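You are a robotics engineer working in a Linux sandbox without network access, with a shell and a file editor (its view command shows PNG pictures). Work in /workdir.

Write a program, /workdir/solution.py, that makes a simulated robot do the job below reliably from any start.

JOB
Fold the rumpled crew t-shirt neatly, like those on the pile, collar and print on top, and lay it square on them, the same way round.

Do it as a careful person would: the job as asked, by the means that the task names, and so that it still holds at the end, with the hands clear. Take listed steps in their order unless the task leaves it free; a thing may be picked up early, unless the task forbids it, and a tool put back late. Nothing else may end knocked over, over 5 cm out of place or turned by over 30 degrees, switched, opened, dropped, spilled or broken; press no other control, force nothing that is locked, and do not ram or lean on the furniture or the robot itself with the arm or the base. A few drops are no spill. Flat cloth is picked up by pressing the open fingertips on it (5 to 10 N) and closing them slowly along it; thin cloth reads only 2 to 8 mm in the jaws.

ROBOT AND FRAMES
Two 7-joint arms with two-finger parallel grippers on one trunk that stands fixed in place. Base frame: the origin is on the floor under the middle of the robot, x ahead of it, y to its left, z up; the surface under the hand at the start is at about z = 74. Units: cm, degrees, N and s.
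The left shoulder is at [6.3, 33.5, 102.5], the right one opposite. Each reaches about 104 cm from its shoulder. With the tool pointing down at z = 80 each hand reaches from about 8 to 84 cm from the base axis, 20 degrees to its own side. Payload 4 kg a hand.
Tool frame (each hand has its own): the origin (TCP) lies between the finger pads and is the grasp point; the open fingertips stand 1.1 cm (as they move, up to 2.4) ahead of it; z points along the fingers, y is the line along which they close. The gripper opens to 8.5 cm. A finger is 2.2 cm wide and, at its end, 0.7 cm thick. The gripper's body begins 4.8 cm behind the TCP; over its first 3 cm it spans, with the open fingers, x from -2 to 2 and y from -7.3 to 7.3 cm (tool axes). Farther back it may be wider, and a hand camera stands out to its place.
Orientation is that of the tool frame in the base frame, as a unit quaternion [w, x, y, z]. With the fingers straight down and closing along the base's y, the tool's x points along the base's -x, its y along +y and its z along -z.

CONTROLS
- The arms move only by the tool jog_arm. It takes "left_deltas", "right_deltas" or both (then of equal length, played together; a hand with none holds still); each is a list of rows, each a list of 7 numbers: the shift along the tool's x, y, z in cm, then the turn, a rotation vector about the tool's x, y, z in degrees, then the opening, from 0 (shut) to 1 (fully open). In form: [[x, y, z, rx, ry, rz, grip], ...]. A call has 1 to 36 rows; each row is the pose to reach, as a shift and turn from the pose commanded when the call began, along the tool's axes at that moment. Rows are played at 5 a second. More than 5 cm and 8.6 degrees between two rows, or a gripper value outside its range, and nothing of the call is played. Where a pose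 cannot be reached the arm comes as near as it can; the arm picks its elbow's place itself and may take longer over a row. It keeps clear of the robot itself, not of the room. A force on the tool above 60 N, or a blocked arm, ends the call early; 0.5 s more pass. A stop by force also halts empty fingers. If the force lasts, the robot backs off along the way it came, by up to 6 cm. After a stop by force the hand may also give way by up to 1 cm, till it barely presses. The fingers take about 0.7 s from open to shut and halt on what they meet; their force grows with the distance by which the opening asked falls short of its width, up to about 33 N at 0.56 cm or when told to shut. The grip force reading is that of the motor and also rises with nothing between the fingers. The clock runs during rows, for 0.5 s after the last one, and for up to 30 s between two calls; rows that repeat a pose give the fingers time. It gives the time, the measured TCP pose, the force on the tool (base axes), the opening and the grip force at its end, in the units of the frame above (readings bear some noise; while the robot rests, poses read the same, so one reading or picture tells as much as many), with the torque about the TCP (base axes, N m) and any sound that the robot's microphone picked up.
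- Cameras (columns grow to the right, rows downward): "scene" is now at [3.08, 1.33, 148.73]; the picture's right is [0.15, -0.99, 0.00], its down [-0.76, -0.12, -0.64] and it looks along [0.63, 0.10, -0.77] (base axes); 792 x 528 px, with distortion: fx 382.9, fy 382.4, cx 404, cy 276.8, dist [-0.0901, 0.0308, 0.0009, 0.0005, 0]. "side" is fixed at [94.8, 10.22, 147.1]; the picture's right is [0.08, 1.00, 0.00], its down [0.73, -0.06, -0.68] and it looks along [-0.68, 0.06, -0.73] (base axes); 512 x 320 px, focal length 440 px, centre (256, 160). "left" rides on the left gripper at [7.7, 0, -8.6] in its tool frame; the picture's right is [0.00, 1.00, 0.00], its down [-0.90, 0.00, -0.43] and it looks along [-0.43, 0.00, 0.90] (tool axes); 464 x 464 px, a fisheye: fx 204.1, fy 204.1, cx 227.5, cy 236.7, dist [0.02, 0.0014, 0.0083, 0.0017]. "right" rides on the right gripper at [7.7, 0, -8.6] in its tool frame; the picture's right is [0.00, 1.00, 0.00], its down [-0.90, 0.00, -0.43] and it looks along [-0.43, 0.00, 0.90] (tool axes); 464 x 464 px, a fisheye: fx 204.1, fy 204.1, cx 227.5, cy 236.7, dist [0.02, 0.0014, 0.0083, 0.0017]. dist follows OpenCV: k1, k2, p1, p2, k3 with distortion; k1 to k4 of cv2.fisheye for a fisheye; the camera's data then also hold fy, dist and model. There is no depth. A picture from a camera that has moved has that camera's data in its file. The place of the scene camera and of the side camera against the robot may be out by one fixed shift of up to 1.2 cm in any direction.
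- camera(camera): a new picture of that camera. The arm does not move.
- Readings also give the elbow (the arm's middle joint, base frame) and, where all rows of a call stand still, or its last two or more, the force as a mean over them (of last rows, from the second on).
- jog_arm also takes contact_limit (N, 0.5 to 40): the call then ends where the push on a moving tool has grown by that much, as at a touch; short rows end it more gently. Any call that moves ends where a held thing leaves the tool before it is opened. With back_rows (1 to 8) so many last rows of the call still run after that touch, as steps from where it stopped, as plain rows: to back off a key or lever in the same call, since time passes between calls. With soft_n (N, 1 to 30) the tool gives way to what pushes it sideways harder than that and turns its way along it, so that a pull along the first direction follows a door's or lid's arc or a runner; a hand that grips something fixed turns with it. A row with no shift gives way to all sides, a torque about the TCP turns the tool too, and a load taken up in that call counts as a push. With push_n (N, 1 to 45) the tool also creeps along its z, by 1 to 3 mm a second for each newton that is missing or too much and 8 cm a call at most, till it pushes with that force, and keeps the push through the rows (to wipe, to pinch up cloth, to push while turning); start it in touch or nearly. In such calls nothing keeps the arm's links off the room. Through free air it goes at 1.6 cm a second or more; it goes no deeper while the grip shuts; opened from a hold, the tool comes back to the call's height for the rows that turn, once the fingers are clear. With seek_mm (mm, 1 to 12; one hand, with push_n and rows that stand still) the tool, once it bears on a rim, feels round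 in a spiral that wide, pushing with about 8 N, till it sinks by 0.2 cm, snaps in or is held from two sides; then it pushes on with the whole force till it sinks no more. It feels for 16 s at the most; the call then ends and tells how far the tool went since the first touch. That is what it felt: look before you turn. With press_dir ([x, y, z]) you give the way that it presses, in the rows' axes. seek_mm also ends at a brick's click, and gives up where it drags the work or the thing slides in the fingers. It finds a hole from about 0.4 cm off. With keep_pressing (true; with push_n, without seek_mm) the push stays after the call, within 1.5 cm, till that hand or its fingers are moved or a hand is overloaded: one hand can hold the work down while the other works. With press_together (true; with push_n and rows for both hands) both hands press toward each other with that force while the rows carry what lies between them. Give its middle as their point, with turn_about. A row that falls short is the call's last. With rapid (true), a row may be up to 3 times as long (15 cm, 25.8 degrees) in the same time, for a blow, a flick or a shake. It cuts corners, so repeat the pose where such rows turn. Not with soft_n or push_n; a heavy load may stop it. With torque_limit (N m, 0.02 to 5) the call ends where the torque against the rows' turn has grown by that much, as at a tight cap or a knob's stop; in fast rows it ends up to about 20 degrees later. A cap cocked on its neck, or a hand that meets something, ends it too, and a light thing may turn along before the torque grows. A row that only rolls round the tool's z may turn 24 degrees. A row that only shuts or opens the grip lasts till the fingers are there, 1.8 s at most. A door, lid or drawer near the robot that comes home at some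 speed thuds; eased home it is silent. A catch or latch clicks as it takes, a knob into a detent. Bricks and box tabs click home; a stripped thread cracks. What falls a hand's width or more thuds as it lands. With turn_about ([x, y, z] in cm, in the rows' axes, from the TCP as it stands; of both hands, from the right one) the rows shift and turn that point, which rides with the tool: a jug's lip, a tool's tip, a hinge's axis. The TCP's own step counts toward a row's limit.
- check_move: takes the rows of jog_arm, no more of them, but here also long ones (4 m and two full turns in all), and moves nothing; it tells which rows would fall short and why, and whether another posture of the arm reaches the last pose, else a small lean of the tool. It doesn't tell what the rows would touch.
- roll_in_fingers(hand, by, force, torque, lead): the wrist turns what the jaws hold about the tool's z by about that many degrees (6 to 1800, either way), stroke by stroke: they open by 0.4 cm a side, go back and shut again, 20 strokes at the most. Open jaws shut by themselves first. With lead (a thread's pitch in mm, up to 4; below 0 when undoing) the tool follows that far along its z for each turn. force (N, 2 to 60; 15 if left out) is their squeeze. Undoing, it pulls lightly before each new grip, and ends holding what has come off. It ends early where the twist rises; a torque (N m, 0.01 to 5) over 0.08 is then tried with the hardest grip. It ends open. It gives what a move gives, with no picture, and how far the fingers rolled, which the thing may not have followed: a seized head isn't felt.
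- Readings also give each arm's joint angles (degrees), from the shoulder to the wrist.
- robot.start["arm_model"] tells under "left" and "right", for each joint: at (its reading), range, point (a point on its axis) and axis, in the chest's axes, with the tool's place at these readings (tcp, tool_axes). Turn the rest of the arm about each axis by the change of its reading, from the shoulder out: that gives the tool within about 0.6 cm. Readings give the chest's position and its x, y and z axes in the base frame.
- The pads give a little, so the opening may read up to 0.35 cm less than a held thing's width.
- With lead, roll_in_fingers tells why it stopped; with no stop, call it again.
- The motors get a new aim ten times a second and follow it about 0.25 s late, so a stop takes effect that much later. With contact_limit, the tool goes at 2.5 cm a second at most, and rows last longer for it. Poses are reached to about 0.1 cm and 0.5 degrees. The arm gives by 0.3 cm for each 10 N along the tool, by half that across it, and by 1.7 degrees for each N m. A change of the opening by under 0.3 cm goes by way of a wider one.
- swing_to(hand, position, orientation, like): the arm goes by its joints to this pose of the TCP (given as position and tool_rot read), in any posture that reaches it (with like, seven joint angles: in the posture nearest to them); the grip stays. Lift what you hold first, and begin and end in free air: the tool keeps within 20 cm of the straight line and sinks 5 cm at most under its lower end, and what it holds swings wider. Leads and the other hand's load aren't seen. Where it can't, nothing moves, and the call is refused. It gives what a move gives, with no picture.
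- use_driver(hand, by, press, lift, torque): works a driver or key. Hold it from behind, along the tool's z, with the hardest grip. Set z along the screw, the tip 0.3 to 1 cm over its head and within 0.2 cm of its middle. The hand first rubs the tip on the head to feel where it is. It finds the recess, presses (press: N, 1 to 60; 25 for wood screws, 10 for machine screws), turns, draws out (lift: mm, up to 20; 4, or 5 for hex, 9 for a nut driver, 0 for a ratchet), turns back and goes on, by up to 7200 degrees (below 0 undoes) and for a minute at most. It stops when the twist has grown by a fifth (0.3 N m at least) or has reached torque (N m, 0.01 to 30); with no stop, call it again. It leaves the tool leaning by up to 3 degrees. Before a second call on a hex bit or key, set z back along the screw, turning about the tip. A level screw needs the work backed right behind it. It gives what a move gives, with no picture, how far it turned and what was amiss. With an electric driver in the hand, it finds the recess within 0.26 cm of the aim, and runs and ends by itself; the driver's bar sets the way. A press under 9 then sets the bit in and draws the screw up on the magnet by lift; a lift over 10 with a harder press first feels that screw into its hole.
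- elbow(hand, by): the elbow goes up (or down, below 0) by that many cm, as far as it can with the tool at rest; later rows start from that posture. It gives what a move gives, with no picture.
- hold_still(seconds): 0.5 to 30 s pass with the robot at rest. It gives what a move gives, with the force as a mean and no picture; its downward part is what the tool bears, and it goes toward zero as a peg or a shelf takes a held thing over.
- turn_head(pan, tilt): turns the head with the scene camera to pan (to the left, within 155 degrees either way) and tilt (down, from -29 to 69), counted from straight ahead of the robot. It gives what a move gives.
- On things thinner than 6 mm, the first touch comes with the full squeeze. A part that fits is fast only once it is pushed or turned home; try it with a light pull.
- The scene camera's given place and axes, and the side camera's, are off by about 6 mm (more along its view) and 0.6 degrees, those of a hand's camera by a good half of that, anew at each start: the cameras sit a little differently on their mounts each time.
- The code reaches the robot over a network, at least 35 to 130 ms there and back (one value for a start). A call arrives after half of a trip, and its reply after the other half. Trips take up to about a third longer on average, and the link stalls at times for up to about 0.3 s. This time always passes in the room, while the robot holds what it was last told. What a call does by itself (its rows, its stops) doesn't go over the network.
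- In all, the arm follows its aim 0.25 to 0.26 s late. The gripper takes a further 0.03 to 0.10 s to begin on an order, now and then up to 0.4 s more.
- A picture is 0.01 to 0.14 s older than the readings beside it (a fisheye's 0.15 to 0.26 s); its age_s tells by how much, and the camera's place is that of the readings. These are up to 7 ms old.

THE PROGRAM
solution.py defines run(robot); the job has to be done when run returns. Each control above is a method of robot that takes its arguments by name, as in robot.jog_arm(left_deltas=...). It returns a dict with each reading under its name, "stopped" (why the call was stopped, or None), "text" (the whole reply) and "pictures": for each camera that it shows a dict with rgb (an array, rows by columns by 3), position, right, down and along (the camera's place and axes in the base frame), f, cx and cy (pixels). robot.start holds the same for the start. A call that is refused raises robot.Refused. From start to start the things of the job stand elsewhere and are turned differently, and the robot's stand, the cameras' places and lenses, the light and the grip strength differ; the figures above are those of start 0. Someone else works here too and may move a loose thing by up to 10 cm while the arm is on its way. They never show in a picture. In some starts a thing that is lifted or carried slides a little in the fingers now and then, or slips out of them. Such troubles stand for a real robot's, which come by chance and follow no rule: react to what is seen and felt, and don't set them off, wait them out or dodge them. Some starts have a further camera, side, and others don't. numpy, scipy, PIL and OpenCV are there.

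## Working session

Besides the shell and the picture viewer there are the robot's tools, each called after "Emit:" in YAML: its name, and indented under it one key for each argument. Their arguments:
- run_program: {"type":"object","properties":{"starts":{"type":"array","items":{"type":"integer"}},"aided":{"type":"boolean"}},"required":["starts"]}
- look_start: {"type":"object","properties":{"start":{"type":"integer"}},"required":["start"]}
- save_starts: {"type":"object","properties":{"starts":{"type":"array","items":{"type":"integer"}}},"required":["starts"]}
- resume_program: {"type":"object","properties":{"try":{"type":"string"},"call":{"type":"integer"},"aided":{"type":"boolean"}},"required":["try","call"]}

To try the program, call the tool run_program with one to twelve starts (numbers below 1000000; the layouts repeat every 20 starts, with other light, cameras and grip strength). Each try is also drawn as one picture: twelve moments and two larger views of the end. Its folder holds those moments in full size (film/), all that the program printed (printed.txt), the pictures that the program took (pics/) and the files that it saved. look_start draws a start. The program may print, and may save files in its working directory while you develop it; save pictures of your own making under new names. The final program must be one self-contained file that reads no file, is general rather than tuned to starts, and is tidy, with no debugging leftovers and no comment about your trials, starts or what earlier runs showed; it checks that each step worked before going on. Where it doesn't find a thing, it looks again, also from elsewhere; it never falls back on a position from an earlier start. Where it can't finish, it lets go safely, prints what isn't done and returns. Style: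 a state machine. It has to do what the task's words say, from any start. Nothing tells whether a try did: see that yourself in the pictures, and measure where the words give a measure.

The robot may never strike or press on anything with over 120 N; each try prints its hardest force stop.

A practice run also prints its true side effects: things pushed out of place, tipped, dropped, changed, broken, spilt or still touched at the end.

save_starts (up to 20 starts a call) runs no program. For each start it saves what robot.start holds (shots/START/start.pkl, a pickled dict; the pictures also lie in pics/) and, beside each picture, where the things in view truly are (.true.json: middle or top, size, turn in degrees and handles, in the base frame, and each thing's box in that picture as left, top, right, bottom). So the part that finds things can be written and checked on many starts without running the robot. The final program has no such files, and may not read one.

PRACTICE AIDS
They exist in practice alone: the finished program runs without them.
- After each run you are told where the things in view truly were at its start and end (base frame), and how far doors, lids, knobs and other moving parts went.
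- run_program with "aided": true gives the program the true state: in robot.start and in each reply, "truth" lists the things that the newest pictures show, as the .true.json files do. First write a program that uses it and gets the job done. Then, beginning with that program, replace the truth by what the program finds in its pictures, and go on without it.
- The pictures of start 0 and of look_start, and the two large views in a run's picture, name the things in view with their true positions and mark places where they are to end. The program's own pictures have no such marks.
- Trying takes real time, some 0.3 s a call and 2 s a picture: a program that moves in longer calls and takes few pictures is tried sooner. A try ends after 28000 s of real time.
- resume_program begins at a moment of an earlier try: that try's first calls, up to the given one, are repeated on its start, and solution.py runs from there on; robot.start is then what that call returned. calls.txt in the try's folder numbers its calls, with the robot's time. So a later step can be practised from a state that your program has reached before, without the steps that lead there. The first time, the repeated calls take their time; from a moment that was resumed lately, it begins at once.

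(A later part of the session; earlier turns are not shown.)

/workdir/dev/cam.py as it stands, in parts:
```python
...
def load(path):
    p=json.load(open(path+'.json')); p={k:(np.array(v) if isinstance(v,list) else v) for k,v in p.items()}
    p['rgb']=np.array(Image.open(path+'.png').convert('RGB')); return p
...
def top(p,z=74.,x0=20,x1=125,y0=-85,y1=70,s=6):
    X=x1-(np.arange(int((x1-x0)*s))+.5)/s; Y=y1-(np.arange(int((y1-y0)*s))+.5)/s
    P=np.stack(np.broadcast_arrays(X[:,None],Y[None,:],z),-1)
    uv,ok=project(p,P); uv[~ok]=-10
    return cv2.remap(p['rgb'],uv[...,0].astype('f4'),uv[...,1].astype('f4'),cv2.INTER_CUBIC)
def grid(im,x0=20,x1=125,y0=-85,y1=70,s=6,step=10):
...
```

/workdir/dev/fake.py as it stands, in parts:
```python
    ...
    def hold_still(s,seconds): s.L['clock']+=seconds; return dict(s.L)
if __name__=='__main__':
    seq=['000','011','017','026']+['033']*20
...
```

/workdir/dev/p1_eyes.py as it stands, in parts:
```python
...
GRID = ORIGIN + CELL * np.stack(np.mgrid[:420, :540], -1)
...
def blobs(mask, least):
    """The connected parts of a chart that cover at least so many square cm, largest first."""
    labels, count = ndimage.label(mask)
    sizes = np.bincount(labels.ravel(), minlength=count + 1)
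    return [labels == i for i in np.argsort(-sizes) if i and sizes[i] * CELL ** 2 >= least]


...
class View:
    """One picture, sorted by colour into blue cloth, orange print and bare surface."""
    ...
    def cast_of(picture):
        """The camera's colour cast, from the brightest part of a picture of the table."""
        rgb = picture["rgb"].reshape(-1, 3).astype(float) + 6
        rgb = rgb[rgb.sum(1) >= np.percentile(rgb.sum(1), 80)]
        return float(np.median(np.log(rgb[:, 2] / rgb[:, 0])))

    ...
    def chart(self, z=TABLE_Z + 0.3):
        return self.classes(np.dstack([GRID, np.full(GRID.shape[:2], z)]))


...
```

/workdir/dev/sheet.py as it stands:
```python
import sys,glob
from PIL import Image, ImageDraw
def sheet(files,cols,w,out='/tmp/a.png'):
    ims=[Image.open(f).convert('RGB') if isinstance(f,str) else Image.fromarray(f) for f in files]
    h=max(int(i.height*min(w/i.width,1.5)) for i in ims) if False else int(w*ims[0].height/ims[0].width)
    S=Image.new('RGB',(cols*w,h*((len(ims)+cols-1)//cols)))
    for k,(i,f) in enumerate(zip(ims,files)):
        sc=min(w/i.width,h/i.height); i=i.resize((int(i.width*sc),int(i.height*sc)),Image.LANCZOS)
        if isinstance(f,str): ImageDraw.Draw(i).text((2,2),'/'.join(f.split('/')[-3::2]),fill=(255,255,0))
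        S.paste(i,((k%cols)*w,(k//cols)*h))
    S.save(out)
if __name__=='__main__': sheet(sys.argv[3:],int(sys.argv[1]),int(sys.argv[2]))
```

View /workdir/runs/005_start1/film.png

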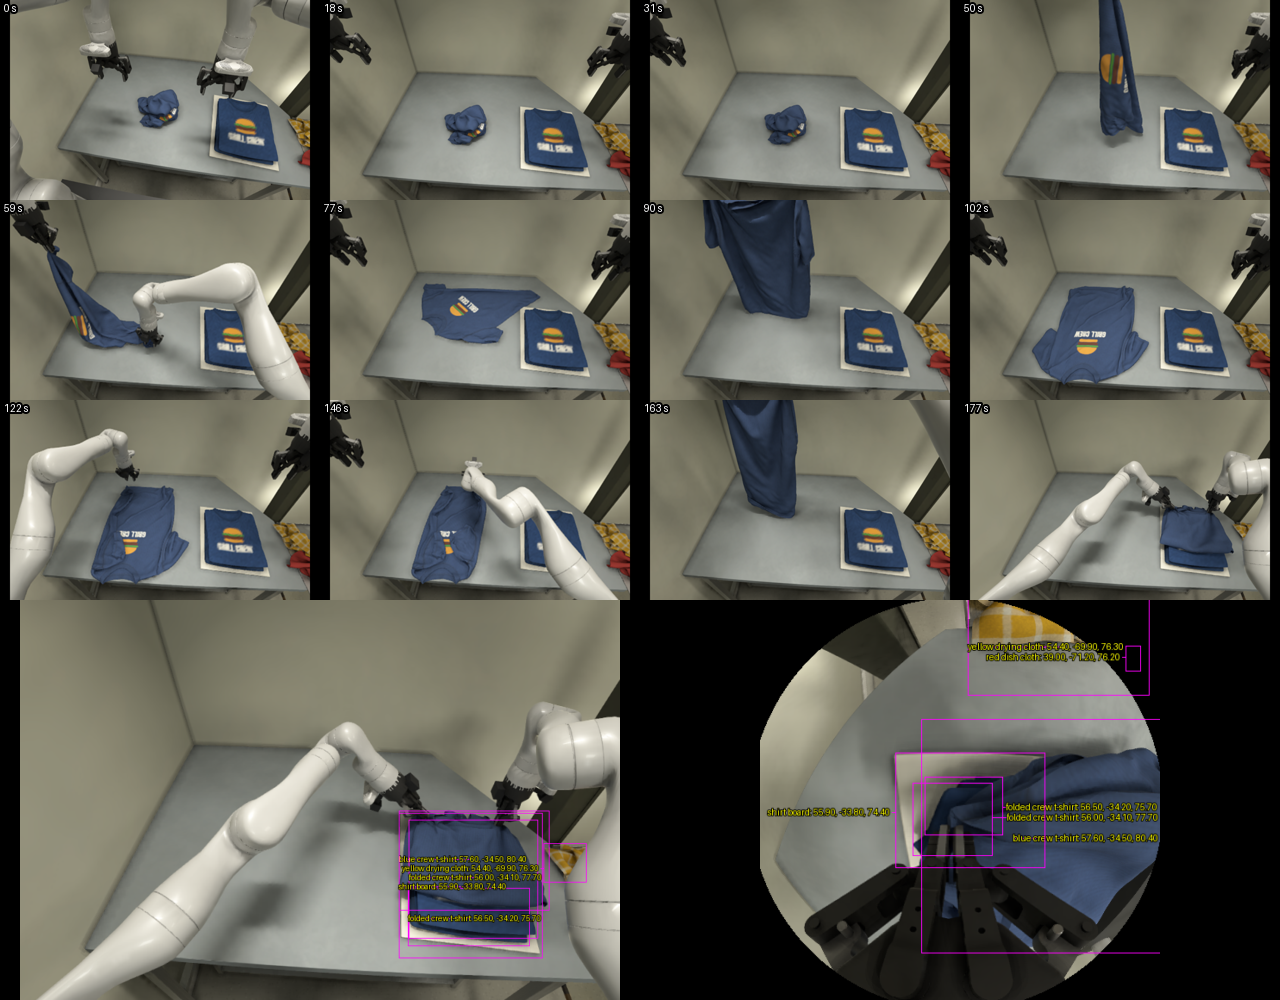

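```bash
cd /workdir/dev; cat > tops.py <<'E'
"""tops.py cols scale x0 x1 y0 y1 pic... -> /tmp/a.png rectified"""
import sys,numpy as np,cv2
from cam import *
def tops(files,cols,s=3,x0=20,x1=105,y0=-35,y1=60,z=74.3,out='/tmp/a.png',g=True):
    ims=[]
    for f in files:
        f=f[:-4] if f.endswith('.png') else f
        im=top(load(f),z,x0,x1,y0,y1,s); im=np.clip(im*(150/np.percentile(im,85)),0,255).astype('u1')
        if g: im=grid(im,x0,x1,y0,y1,s,20)
        p=f.split('/'); cv2.putText(im,p[-3]+'/'+p[-1],(2,im.shape[0]-4),0,.4,(255,0,0),1); ims.append(im)
    while len(ims)%cols: ims.append(ims[0]*0)
    Image.fromarray(np.vstack([np.hstack(ims[i:i+cols]) for i in range(0,len(ims),cols)])).save(out)
if __name__=='__main__':
    a=sys.argv; tops(a[7:],int(a[1]),float(a[2]),*map(float,a[3:7]))
E
cd /workdir; for i in 0 1 2 3 4 5 6 7 8 9 10 11; do echo $i $(ls runs/005_start$i/pics/*scene.png | xargs -n1 basename | cut -c1-3); done; grep -vE "own" runs/005_start1/printed.txt | sed -E 's/q\[[^]]*\]//g; s/_run_code//; s/real=[0-9]+//' | cut -c1-150 | sed -n 8,40p
```

```text
0 000 007 016 018 032 036
1 000 007 017 019 026 030 032 045 049 058 062 078 093 102 104 106
2 000 007 017 019 027 031 033 046 050 059 063 079 094 103 105
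3 000 007 017 019 032 036
4 000 007 017 019 027 031 033 046 050 059 063 080 095 104 106 108
5 000 007 017 019 032 036 045 049 066 081 090 092
6 000 007 017 019
7 000 007 017 019 032 036 046 050 067 082 091 093 095
8 000 007 017 019 033 037 046 051 067 082 091 093
9 000 007 017 019 026 030 032 045 049 058 062 078 093 102 104
10 000 007 017 019 030 034
11 000 007 017 019 033 037 046 050 066 081 090 092
#6 cam left t=0.0 look<
#7 cam right t=0.0 look<
heap [60.00071225 12.94474969] [65.75 25.  ]
#8 jog_a t=22.5  hover | l [46.0, 42.0, 124.0] F[-0.3, -0.2, 0.3] gap 8.49  | r [65.4, 23.0, 92.6] F[-0.5, 0.0, -0.5] gap 4.03  
#9 cam right t=0.0 look<tip
tip [65.75 25.  ] -> [66.03509534 24.74480687]
#10 jog_a t=24.0  pinch | l [46.0, 42.0, 124.0] F[-0.8, 0.0, -0.2] gap 8.49  | r [65.2, 22.8, 91.4] F[0.6, 0.0, 1.6] gap 4.03  
#11 jog_a t=26.6  press_and_shut<pinch | l [46.0, 42.0, 124.0] F[0.0, 0.2, -0.8] gap 8.49  | r [65.9, 22.6, 90.5] F[0.6, -0.4, 1.2] gap 0.0  
#12 jog_a t=30.6   | l [46.0, 42.1, 124.0] F[0.4, 0.7, -0.2] gap 4.02  | r [54.3, 14.0, 152.9] F[-0.3, 0.6, -0.8] gap 0.0  
#13 cam scene t=0.0 look<
hang length 92.75
#14 jog_a t=33.5   | l [46.0, 42.1, 124.0] F[-0.1, -0.4, -0.4] gap 4.02  | r [56.1, -17.8, 123.2] F[0.1, -0.3, 1.4] gap 0.0  
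#15 cam scene t=0.0 look<
#16 jog_a t=36.0  hover | l [64.7, 25.9, 92.0] F[-0.8, -0.2, 0.8] gap 4.02  | r [56.1, -17.7, 123.2] F[0.4, 0.2, -0.3] gap 0.0  
#17 cam left t=0.0 look<tip
tip [64.75 26.  ] -> [65.41109257 25.30294681]
#18 jog_a t=37.5  pinch | l [65.5, 24.1, 77.7] F[0.5, -0.9, 0.7] gap 4.02  | r [56.1, -17.7, 123.2] F[-0.8, -0.3, 0.5] gap 0.0  
#19 jog_a t=39.9  press_and_shut<pinch | l [65.6, 24.0, 76.8] F[-0.1, -1.3, 6.3] gap 0.33  | r [56.1, -17.7, 123.2] F[0.1, -0.4, 0.0] gap 0.0  
#20 jog_a t=43.0   | l [52.0, 41.3, 125.6] F[-0.4, -1.0, -0.8] gap 0.33  | r [51.9, -13.0, 125.8] F[0.3, -0.5, 0.4] gap 0.0  
span 54 0.25
#21 cam scene t=0.0 look<
#22 jog_a t=45.1   | l [52.0, 41.4, 125.6] F[0.9, 0.2, -0.7] gap 0.33  | r [49.5, -37.0, 119.8] F[-0.9, -0.3, 0.3] gap 6.02  
#23 jog_a t=50.4   | l [54.2, 7.7, 152.9] F[-0.2, -1.0, -2.5] gap 0.33  | r [50.3, -37.0, 120.0] F[-0.3, 0.5, 0.2] gap 4.0  
#24 cam scene t=0.0 look<
hang length 84.25
#25 jog_a t=53.6   | l [56.1, 43.1, 123.1] F[-0.1, 0.1, -0.2] gap 0.33  | r [50.4, -37.0, 120.0] F[-0.2, 0.8, 0.2] gap 4.0  
#26 cam scene t=0.0 look<
#27 jog_a t=57.6  hover | l [56.1, 43.1, 123.2] F[0.0, -0.4, -1.1] gap 0.33  | r [46.9, 7.9, 92.4] F[-0.3, 0.1, -0.1] gap 4.0  
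#28 cam right t=0.0 look<tip
tip [47.    7.75] -> [48.15588252  6.95061328]
#29 jog_a t=59.2  pinch | l [56.1, 43.1, 123.2] F[0.6, -0.1, -0.3] gap 0.33  | r [48.5, 8.2, 77.2] F[0.6, 0.3, 0.2] gap 4.0  
#30 jog_a t=61.5  press_and_shut<pinch | l [56.1, 43.1, 123.2] F[-0.3, -0.4, -1.0] gap 0.33  | r [48.6, 8.2, 76.8] F[1.0, 0.8, 6.8] gap 0.27  
#31 jog_a t=64.7   | l [51.9, 40.8, 125.8] F[0.5, -0.4, -0.9] gap 0.33  | r [52.2, -12.7, 125.6] F[0.7, 0.8, -2.6] gap 0.27  
```

```bash
cd /workdir/dev; R=../runs/005_start; python3 tops.py 4 3.4 25 110 -45 62 ${R}0/pics/036_scene ${R}3/pics/036_scene ${R}5/pics/036_scene ${R}7/pics/036_scene ${R}8/pics/037_scene ${R}11/pics/037_scene ${R}10/pics/034_scene ${R}1/pics/049_scene ${R}2/pics/050_scene ${R}4/pics/050_scene ${R}9/pics/049_scene; cp /tmp/a.png /tmp/b.png;  python3 tops.py 4 3.8 22 105 -25 62 ${R}5/pics/049_scene ${R}7/pics/050_scene ${R}8/pics/051_scene ${R}11/pics/050_scene ${R}1/pics/062_scene ${R}2/pics/063_scene ${R}4/pics/063_scene ${R}9/pics/062_scene
```

```text
(no output)
```

View /tmp/b.png

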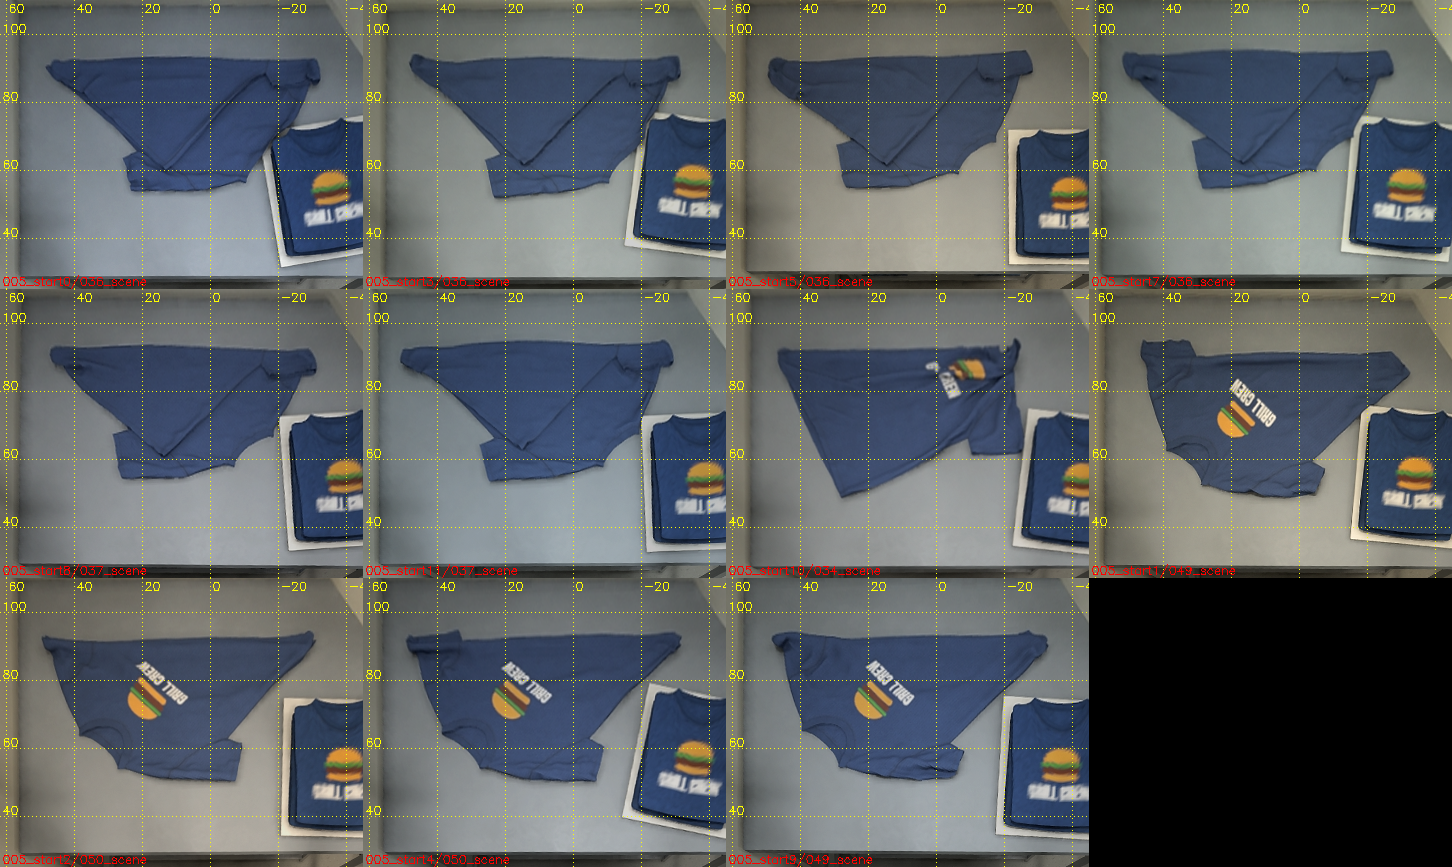

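View /tmp/a.png

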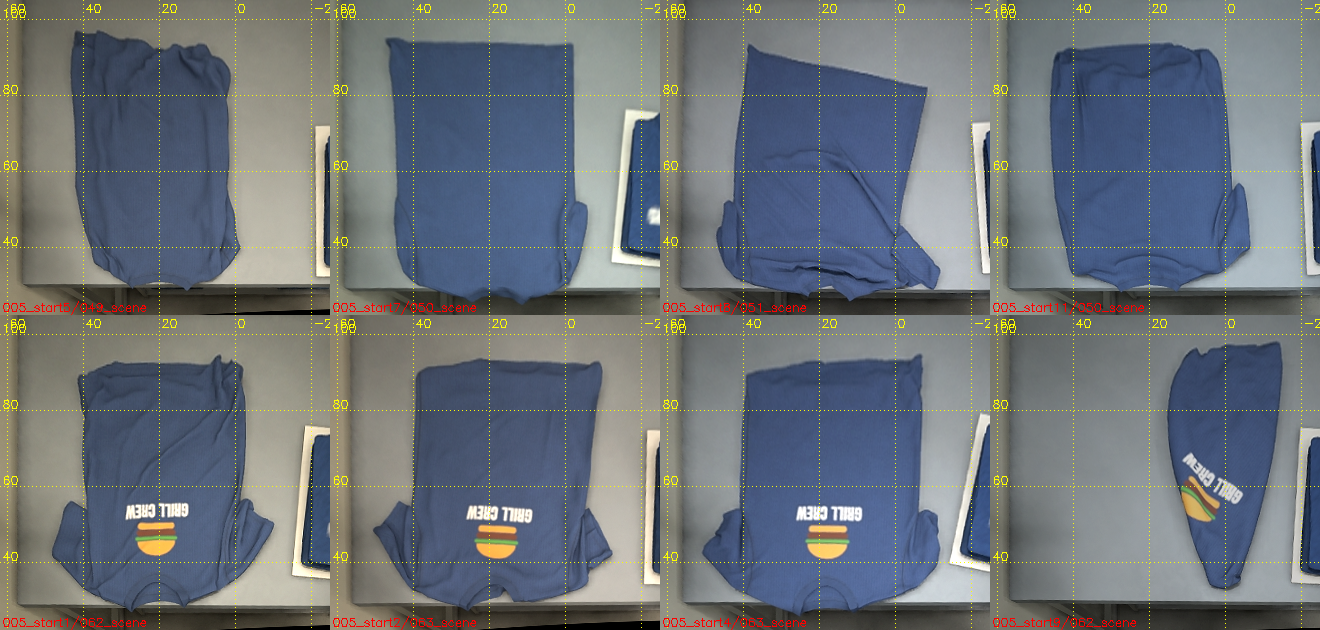

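```bash
cd /workdir/dev; R=../runs/005_start; python3 tops.py 6 3.4 22 102 -15 58 ${R}7/pics/067_scene ${R}5/pics/066_scene ${R}11/pics/066_scene ${R}1/pics/078_scene ${R}2/pics/079_scene ${R}4/pics/080_scene  ${R}7/pics/082_scene ${R}5/pics/081_scene ${R}11/pics/081_scene ${R}1/pics/093_scene ${R}2/pics/094_scene ${R}4/pics/095_scene; cp /tmp/a.png /tmp/b.png; ls ../runs/005_start4/film; python3 sheet.py 4 380 ${R}7/pics/046_scene.png ${R}4/pics/059_scene.png ${R}5/pics/045_scene.png ${R}8/pics/046_scene.png ${R}1/pics/102_scene.png ${R}1/pics/106_scene.png ${R}4/pics/104_scene.png ${R}4/pics/108_scene.png ${R}5/pics/090_scene.png ${R}11/pics/090_scene.png ${R}8/pics/091_scene.png ${R}4/film/$(ls ../runs/005_start4/film | sort | tail -1)
```

```text
00_0s.png
01_17s.png
02_32s.png
03_43s.png
04_54s.png
05_77s.png
06_90s.png
07_107s.png
08_127s.png
09_142s.png
10_167s.png
11_180s.png
```

View /tmp/b.png

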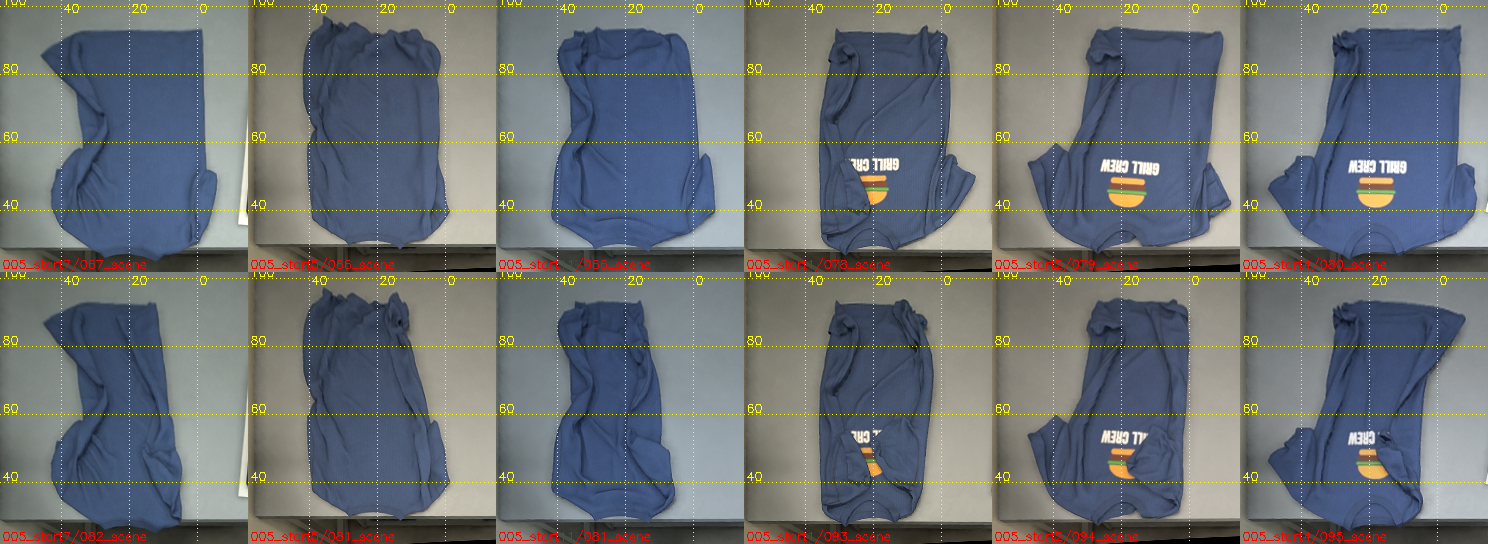

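View /tmp/a.png

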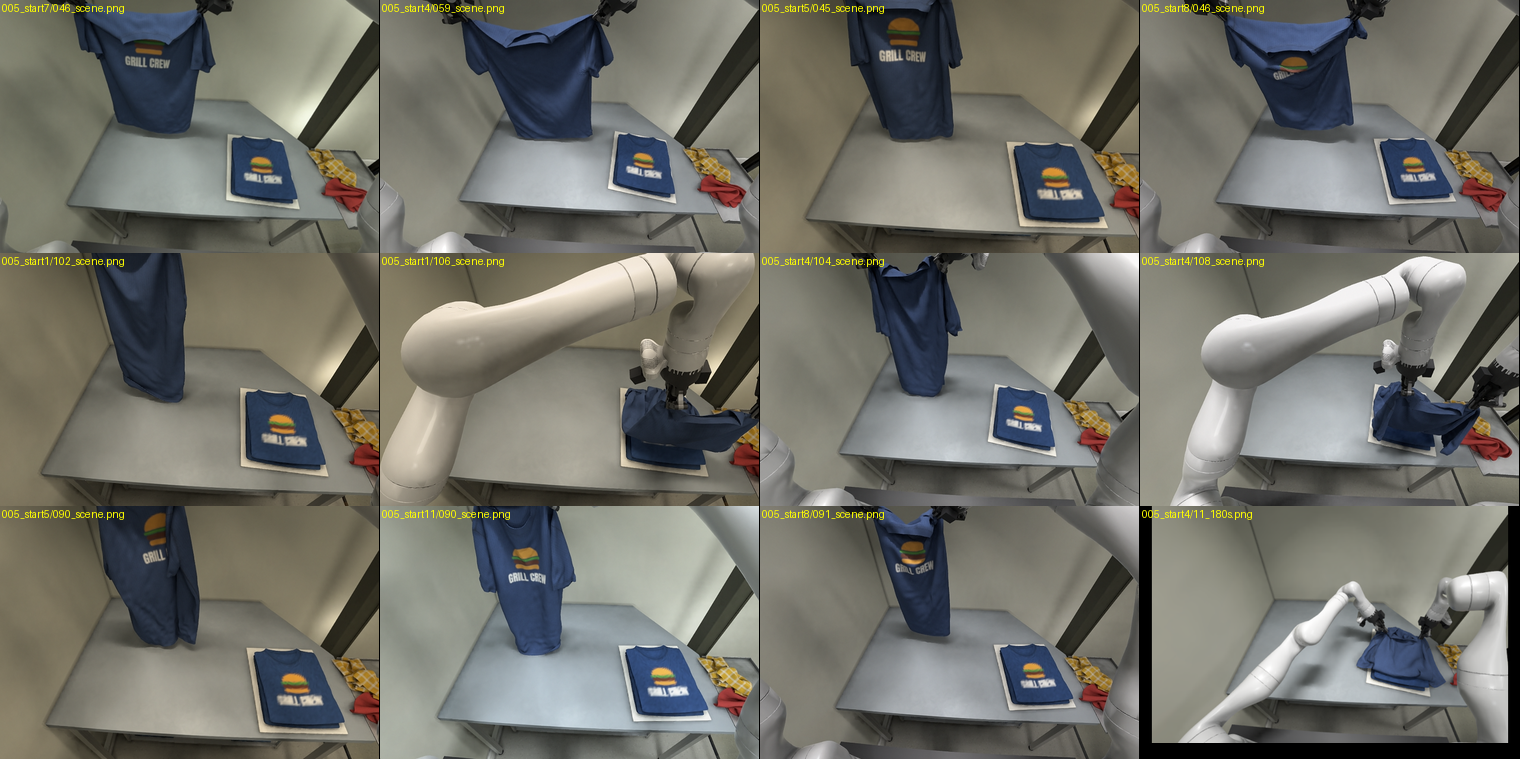

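```bash
cd /workdir; cat > dev/pin.py <<'E'
import re,sys
for d in sys.argv[1:]:
    L=[l for l in open(d+'/printed.txt') if l.startswith('#') and ' cam ' not in l]; out=[]
    def P(l): return {h:(eval(p),eval(f),float(g)) for h,p,f,g in re.findall(r'\| (\w) (\[.*?\]) F(\[.*?\]) gap ([\d.]+)',l)}
    T=lambda l:float(re.search(r't=([\d.]+)',l)[1])
    for i,l in enumerate(L):
        if 'press_and' in l and i+1<len(L):
            a,b,c=P(L[i-1]),P(l),P(L[i+1])
            out.append(' '.join(f"{h}({b[h][0][0]:.0f},{b[h][0][1]:.0f},{b[h][0][2]:.1f})F{b[h][1][2]:.0f} g{b[h][2]:.2f}" for h in 'lr' if a[h][2]>2 and b[h][2]<2)+f' {T(l)-T(L[i-1]):.1f}s')
    print(d[-7:],' | '.join(out))
E
python3 dev/pin.py runs/005_start{1,2,4,5,7,8,9,11}; cd dev; R=../runs/005_start; python3 sheet.py 3 500 ${R}7/pics/051_left.png ${R}7/pics/083_left.png ${R}1/pics/094_left.png ${R}4/pics/064_left.png ${R}11/pics/082_left.png ${R}2/pics/064_left.png
```

```text
_start1 r(66,23,90.5)F1 g0.00 2.6s | l(66,24,76.8)F6 g0.33 2.4s | r(49,8,76.8)F7 g0.27 2.3s | l(75,41,76.6)F7 g0.26 r(50,16,76.7)F6 g0.16 2.4s | l(44,45,76.8)F8 g0.53 2.4s | l(84,39,76.8)F6 g0.35 2.3s | r(51,-9,76.7)F7 g0.40 2.4s | r(90,-0,76.6)F4 g0.27 2.4s | l(32,30,76.8)F10 g0.34 r(32,9,76.7)F6 g0.30 2.3s
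_start2 r(67,24,90.5)F0 g0.00 2.3s | l(65,23,76.7)F7 g0.37 3.1s | r(55,2,76.8)F7 g0.43 6.7s | l(77,43,76.7)F6 g0.46 r(51,11,76.7)F7 g0.24 11.1s | l(49,47,92.7)F-1 g0.00 2.0s | l(83,37,76.8)F5 g0.22 2.5s | r(43,-10,76.6)F8 g0.19 7.0s | r(89,-7,76.7)F7 g0.21 4.9s | l(32,30,76.6)F10 g0.00 r(30,8,76.6)F6 g0.24 6.6s
_start4 r(66,24,91.1)F0 g0.02 1.8s | l(65,23,76.8)F7 g0.36 1.8s | r(52,6,76.9)F6 g0.27 1.8s | l(80,44,76.8)F6 g0.19 r(50,10,76.7)F6 g0.20 2.4s | l(43,48,90.7)F-0 g0.02 1.8s | l(84,38,76.9)F8 g0.24 2.2s | r(48,-9,76.7)F6 g0.32 2.9s | r(89,-6,76.7)F2 g0.00 2.1s | l(31,30,76.7)F7 g0.39 r(30,8,76.7)F6 g0.18 2.0s
_start5 r(52,2,76.8)F7 g0.38 2.4s | l(54,11,76.8)F7 g0.33 2.3s | l(58,1,76.6)F6 g0.56 r(77,-20,76.7)F7 g0.44 2.3s | l(68,40,76.6)F7 g0.25 2.3s | l(92,40,76.8)F6 g0.29 2.4s | r(70,4,76.9)F7 g0.20 2.4s | r(85,6,77.1)F6 g0.51 2.4s | l(32,31,76.6)F5 g0.16 r(33,9,76.6)F8 g0.35 2.4s
_start7 r(52,2,76.8)F6 g0.30 2.4s | l(52,12,76.9)F8 g0.44 2.7s | l(57,10,76.6)F8 g0.55 r(83,-20,76.8)F7 g0.25 6.2s | l(64,40,76.6)F6 g0.30 1.8s | l(93,42,76.6)F0 g0.01 1.9s | r(50,-5,76.7)F7 g0.68 6.2s | r(86,0,76.7)F5 g0.33 2.6s | l(30,30,76.6)F6 g0.34 r(28,6,70.2)F2 g0.01 6.2s
_start8 r(53,2,76.8)F7 g0.50 2.4s | l(50,13,76.9)F7 g0.29 2.4s | l(56,12,76.6)F6 g0.19 r(85,-24,76.9)F7 g0.28 2.5s | l(43,44,77.0)F8 g0.69 2.5s | l(90,34,76.8)F7 g0.14 2.5s | r(35,-9,76.8)F7 g0.46 2.4s | r(79,-6,76.8)F8 g0.20 2.5s | l(29,29,76.7)F5 g0.40 r(29,8,76.7)F8 g0.48 3.0s
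_start9 r(66,22,90.9)F-0 g0.02 2.7s | l(66,23,76.8)F6 g0.40 2.4s | r(52,3,76.8)F9 g0.32 2.5s | l(76,41,76.7)F7 g0.00 r(51,14,76.6)F7 g0.27 2.4s | l(72,12,77.0)F8 g0.78 2.4s | l(93,8,76.9)F6 g0.53 2.4s | r(50,-13,76.4)F6 g0.00 2.4s | r(94,-13,76.5)F-1 g0.01 2.4s | l(40,28,76.4)F1 g0.02 r(32,7,76.4)F6 g0.00 2.4s
start11 r(52,2,76.8)F6 g0.38 2.8s | l(50,14,76.9)F8 g0.26 2.0s | l(56,2,76.6)F7 g0.19 r(78,-24,76.8)F7 g0.20 2.5s | l(67,42,76.6)F7 g0.36 2.4s | l(87,40,76.8)F6 g0.13 2.4s | r(53,-4,76.7)F6 g0.44 2.4s | r(85,4,76.6)F6 g0.33 2.4s | l(31,30,76.7)F7 g0.23 r(33,8,76.7)F7 g0.20 2.2s
```

View /tmp/a.png

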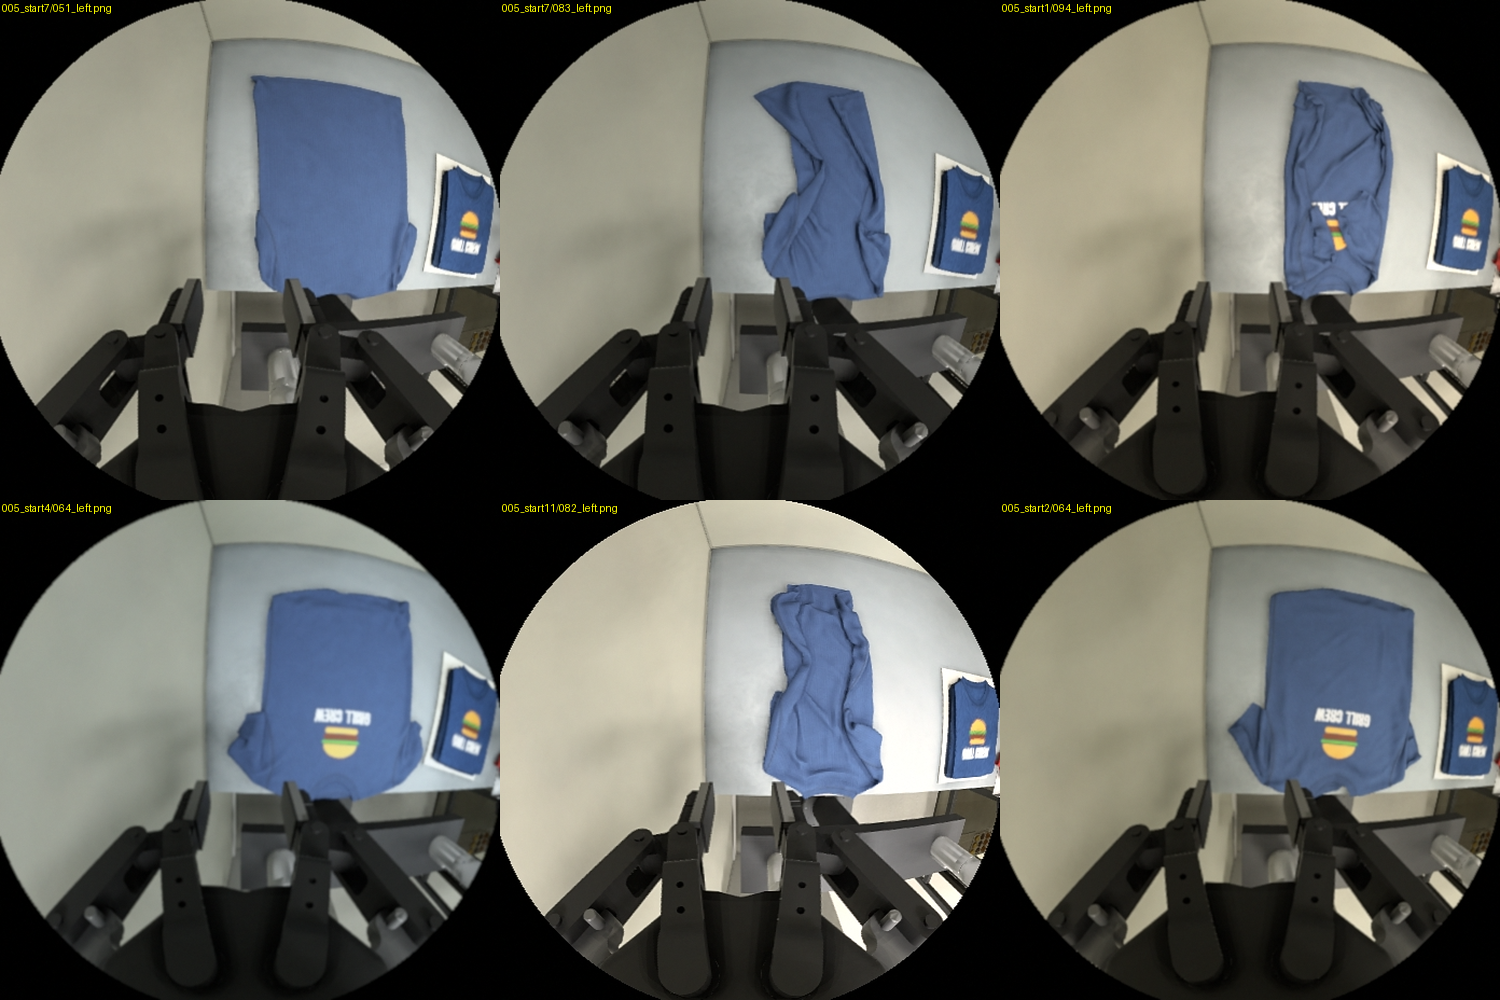

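```bash
cd /workdir; grep -E "^#(8|10|11) " runs/005_start1/printed.txt | cut -c1-220; grep -B3 -E "press_and.*l \[4[39]\.[0-9], 4[678]" runs/005_start{2,4}/printed.txt | grep jog | cut -c27-240;  grep -B3 -E "press_and.*l \[9[23]" runs/005_start7/printed.txt | grep jog | cut -c1-240; grep -B4 -E "press_and.*r \[8[89]" runs/005_start4/printed.txt | grep jog | cut -c1-240; head -c 900 runs/005_start1/calls.txt; python3 -c "
import pickle,numpy as np
s=pickle.load(open('shots/1/start.pkl','rb')); m=s['arm_model']['right']; print({k:np.round(v,2).tolist() for k,v in m.items()}); print(s.keys()); print(s['text'][:300])"
```

```text
#8 jog_a t=22.5 real=27 hover | l [46.0, 42.0, 124.0] F[-0.3, -0.2, 0.3] gap 8.49 q[-43, 4, -34, 69, 3, 90, 10] | r [65.4, 23.0, 92.6] F[-0.5, 0.0, -0.5] gap 4.03 q[54, 77, -12, 2, 44, 83, -78] 
#10 jog_a t=24.0 real=30 pinch | l [46.0, 42.0, 124.0] F[-0.8, 0.0, -0.2] gap 8.49 q[-43, 4, -34, 69, 3, 90, 10] | r [65.2, 22.8, 91.4] F[0.6, 0.0, 1.6] gap 4.03 q[55, 78, -9, 2, 43, 83, -79] 
#11 jog_a t=26.6 real=33 press_and_shut<pinch | l [46.0, 42.0, 124.0] F[0.0, 0.2, -0.8] gap 8.49 q[-43, 4, -34, 69, 3, 90, 10] | r [65.9, 22.6, 90.5] F[0.6, -0.4, 1.2] gap 0.0 q[54, 79, -9, 1, 43, 83, -78] 
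t-#54 jog_a t=107.0 real=994 pinch | l [43.0, 48.3, 91.3] F[-0.2, 0.3, 1.1] gap 3.48 q[-56, 29, -50, 107, 29, 55, 78] | r [50.2, -37.2, 119.7] F[0.9, -0.4, -0.4] gap 4.48 q[-33, 14, -39, 66, 10, 91, -2] STOP stoppe
t:#55 jog_a t=108.8 real=996 press_and_shut<pinch | l [43.0, 48.5, 90.7] F[0.7, 0.0, -0.1] gap 0.02 q[-56, 29, -49, 107, 30, 54, 77] | r [50.2, -37.2, 119.8] F[0.6, -0.1, 0.4] gap 4.48 q[-33, 14, -39, 66, 10, 91, -
#48 jog_a t=100.1 real=1112 pinch | l [92.5, 42.2, 77.6] F[-0.4, -1.1, 1.7] gap 3.53 q[-15, 73, -26, 44, 39, 29, -17] | r [50.4, -37.0, 120.0] F[0.3, 0.3, 0.6] gap 4.45 q[-30, 14, -35, 65, 9, 92, -2] 
#49 jog_a t=102.0 real=1114 press_and_shut<pinch | l [93.0, 42.1, 76.6] F[-0.2, 0.4, 0.2] gap 0.01 q[-14, 75, -27, 41, 39, 30, -15] | r [50.4, -37.0, 120.0] F[0.4, 0.5, 0.2] gap 4.45 q[-30, 14, -35, 65, 9, 92, -2] 
#69 jog_a t=142.5 real=1241 hover | l [45.8, 41.9, 123.9] F[0.5, 0.3, -0.1] gap 3.54 q[-33, 3, -22, 69, 1, 90, 11] | r [91.6, -5.5, 90.3] F[-0.5, 0.5, 0.3] gap 3.51 q[19, 65, -11, 41, 46, 33, -51] 
#71 jog_a t=143.8 real=1246 pinch | l [45.8, 41.9, 124.0] F[0.1, 0.0, -0.2] gap 3.54 q[-33, 3, -22, 69, 1, 90, 11] | r [88.1, -6.2, 77.9] F[0.7, -0.2, 1.2] gap 3.51 q[19, 72, -13, 42, 46, 35, -52] 
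#72 jog_a t=145.9 real=1270 press_and_shut<pinch | l [45.8, 41.9, 124.0] F[-0.3, 0.0, 0.0] gap 3.54 q[-33, 3, -22, 69, 1, 90, 11] | r [88.9, -6.1, 76.7] F[0.1, 0.1, 1.8] gap 0.0 q[19, 75, -14, 38, 46, 37, -50] 
1 8.6 s swing_to
2 16.8 s swing_to
3 17.9 s turn_head
4 17.9 s camera
5 18.0 s camera
6 18.2 s camera
7 18.3 s camera
8 22.5 s jog_arm
9 22.6 s camera
10 24.0 s jog_arm
11 26.6 s jog_arm
12 30.6 s jog_arm
13 30.7 s camera
14 33.5 s jog_arm
15 33.6 s camera
16 36.0 s jog_arm
17 36.1 s camera
18 37.5 s jog_arm
19 39.9 s jog_arm
20 43.0 s jog_arm
21 43.1 s camera
22 45.1 s jog_arm
23 50.4 s jog_arm
24 50.5 s camera
25 53.6 s jog_arm
26 53.7 s camera
27 57.6 s jog_arm
28 57.6 s camera
29 59.2 s jog_arm
30 61.5 s jog_arm
31 64.7 s jog_arm
32 65.6 s jog_arm
33 66.6 s jog_arm
34 67.4 s jog_arm
35 68.1 s jog_arm
36 68.9 s jog_arm
37 68.9 s camera
38 72.7 s jog_arm
39 77.0 s jog_arm
40 77.1 s camera
41 81.6 s jog_arm
42 81.7 s camera
43 81.8 s camera
44 84.0 s jog_arm
45 86.4 s jog_arm
46 90.3 s jog_arm
47 90.4 s camera
48 97.4 s jog_arm
49 101.6 s jog_arm
50 101.6 s camera
51 101.8 s camera
52 1Traceback (most recent call last):
  File "<string>", line 3, in <module>
    s=pickle.load(open('shots/1/start.pkl','rb')); m=s['arm_model']['right']; print({k:np.round(v,2).tolist() for k,v in m.items()}); print(s.keys()); print(s['text'][:300])
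                                                                                       ~~~~~~~~^^^^^
    return _wrapfunc(a, 'round', decimals=decimals, out=out)
    return _wrapit(obj, method, *args, **kwds)
    result = getattr(arr, method)(*args, **kwds)
numpy._core._exceptions._UFuncOutputCastingError: Cannot cast ufunc 'multiply' output from dtype('float64') to dtype('bool') with casting rule 'same_kind'
```

```bash
cd /workdir; grep -h "STOP" runs/005_start*/printed.txt | sed -E 's/.*STOP//' | cut -c1-200 | sort | uniq -c;  grep -h "^#5[234] " runs/005_start2/printed.txt | cut -c1-330; python3 -c "
import pickle,numpy as np
s=pickle.load(open('shots/1/start.pkl','rb')); m=s['arm_model']['right']; print(m); print(list(s.keys()))"; python3 dev/sheet.py 2 700 runs/005_start4/film/07_107s.png runs/005_start1/film/04_59s.png
```

```text
      1  stopped in row 12 (left hand): the arm was blocked (upper arm on something outside); the commanded pose is now the measured one
      1  stopped in row 13 (left hand): the arm was blocked (upper arm on something outside); the commanded pose is now the measured one
      2  stopped in row 3 (left hand): the arm was blocked (upper arm on something outside); the commanded pose is now the measured one
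#52 jog_a t=125.4 real=1259 hover | l [48.2, 46.9, 98.9] F[-0.5, 0.0, -0.7] gap 3.55 q[-51, 29, -52, 90, 26, 71, 63] | r [50.3, -36.9, 119.9] F[0.0, -0.2, 0.0] gap 4.49 q[0, 11, 8, 67, -1, 91, 6] STOP stopped in row 12 (left hand): the arm was blocked (upper arm on something outside); the commanded pose is now the measured one
#53 cam left t=0.0 look<shift
#54 jog_a t=127.4 real=1263 pinch | l [48.6, 47.2, 93.9] F[-0.6, -0.4, 0.4] gap 3.55 q[-48, 31, -47, 97, 28, 61, 68] | r [50.3, -36.9, 119.9] F[-0.3, -1.0, 0.7] gap 4.49 q[0, 11, 8, 67, -1, 91, 6] STOP stopped in row 3 (left hand): the arm was blocked (upper arm on something outside); the commanded pose is now the measured one
{'at': [11.97, 20.08, -25.8, 76.58, 8.62, 85.26, 142.88], 'range': [[-175.0, 175.0], [-126.0, 126.0], [-175.0, 175.0], [2.0, 145.0], [-175.0, 175.0], [-117.0, 117.0], [-175.0, 175.0]], 'point': [[6.0, -33.0, -12.84], [6.11, -33.53, 0.0], [13.31, -32.65, 19.76], [20.0, -30.65, 39.61], [36.2, -17.61, 37.99], [44.6, -11.23, 37.11], [44.59, -11.21, 20.37]], 'axis': [[0.0, 0.0, 1.0], [-0.2073, 0.9783, 0.0], [-0.3359, -0.0712, -0.9392], [-0.5865, 0.7961, 0.1494], [-0.7949, -0.6011, 0.0826], [-0.6032, 0.7976, 0.0], [0.0001, 0.0, 1.0]], 'slides': [False, False, False, False, False, False, False], 'tcp': [44.59, -11.22, 6.16], 'tool_axes': [[-1.0, 0.0003, 0.0001], [0.0003, 1.0, 0.0], [-0.0001, 0.0, -1.0]]}
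['stopped', 'text', 'clock', 'left_position', 'left_tool_rot', 'left_ft_force', 'left_ft_torque', 'left_finger_gap', 'left_grip_force', 'left_joint angles', 'left_elbow', 'right_position', 'right_tool_rot', 'right_ft_force', 'right_ft_torque', 'right_finger_gap', 'right_grip_force', 'right_joint angles', 'right_elbow', 'chest position', 'chest axes', 'head pan, tilt', 'pictures', 'arm_model']
```

View /tmp/a.png

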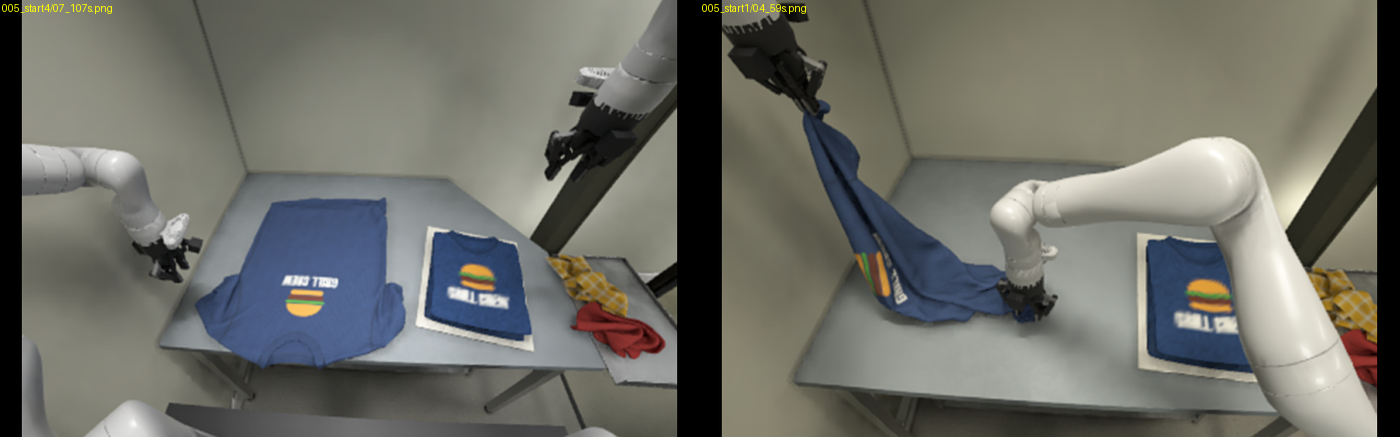

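```bash
cd /workdir; grep -A1 -h "^#4[0-9] jog" runs/005_start4/printed.txt | grep -A1 " 139\.\| 140\." | cut -c1-200; grep -A1 -h "^#3[0-9] jog" runs/005_start{7,11}/printed.txt | grep -A1 " 139\.\| 140\." | cut -c1-200; cd dev; cat > t5.py <<'E'
from cam import *
import sys
exec(open('p1_eyes.py').read())
# true proportions of the flat shirt from hand-camera views
for f in ('005_start7/pics/051_left','005_start4/pics/064_left','005_start2/pics/064_left','005_start7/pics/050_scene'):
    p=load('../runs/'+f); s=load('../runs/'+f.split('/')[0]+'/pics/000_'+f.split('_')[-1]); m=blobs(View(p,View.cast_of(s)).chart()[0],300)[0]; P=GRID[m]
    print(f,[ (x,round(np.ptp(P[np.abs(P[:,0]-x)<.3,1]),1)) for x in (62,70,80,86)], P[:,0].min(),np.percentile(P[:,0],99.5))
E
python3 t5.py; R=../runs/005_start; python3 tops.py 3 6 22 102 -20 58 ${R}4/pics/064_left ${R}2/pics/064_left ${R}7/pics/051_left
```

```text
#46 jog_a t=89.7 real=857 _run_code | l [66.2, 41.9, 139.3] F[0.5, -0.8, -1.0] gap 0.19 q[-34, 18, -50, 44, 27, 72, 86] | r [66.2, -3.9, 139.4] F[0.1, 1.2, -2.2] gap 0.2 q[0, 23, -53, 45, 34, 62, 49] 
      own [[71.1, -7.6, 78.7], [72.2, 36.4, 77.4], [72.5, 44.0, 127.3], [65.4, -9.0, 126.2]] neck [63.4, 19.2, 130.8] open 0.14 top 139.1
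--
#35 jog_a t=73.9 real=884 _run_code | l [66.1, 38.1, 140.0] F[-0.2, -1.2, -0.5] gap 0.31 q[-26, 16, -38, 43, 20, 73, -3] | r [66.4, -0.1, 139.1] F[0.0, 0.4, -1.0] gap 0.25 q[8, 22, -39, 45, 25, 58, -3
      own [[77.2, 45.7, 82.8], [76.1, 5.4, 80.1], [65.2, -1.1, 122.6], [64.7, 42.0, 129.1]] neck [65.8, 18.6, 129.6] open 0.13 top 140.5
--
--
#35 jog_a t=74.4 real=805 _run_code | l [66.4, 36.3, 139.5] F[0.0, 0.1, -0.8] gap 0.19 q[-33, 21, -61, 43, 34, 75, 78] | r [65.9, 2.2, 139.4] F[-0.5, 0.3, -1.3] gap 0.2 q[5, 26, -54, 45, 39, 58, 43] 
      own [[77.4, 39.7, 76.7], [75.0, 6.3, 77.0], [67.8, -3.2, 120.4], [64.2, 36.5, 121.4]] neck [64.3, 19.7, 134.4] open 0.12 top 139.7
--
005_start7/pics/051_left [(62, np.float64(46.0)), (70, np.float64(46.2)), (80, np.float64(47.0)), (86, np.float64(47.8))] 28.0 94.0
005_start4/pics/064_left [(62, np.float64(46.2)), (70, np.float64(46.2)), (80, np.float64(46.2)), (86, np.float64(45.0))] 27.5 91.25
005_start2/pics/064_left [(62, np.float64(45.8)), (70, np.float64(45.8)), (80, np.float64(46.2)), (86, np.float64(47.2))] 28.5 91.0
005_start7/pics/050_scene [(62, np.float64(46.5)), (70, np.float64(46.8)), (80, np.float64(47.2)), (86, np.float64(48.2))] 25.0 93.5
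```

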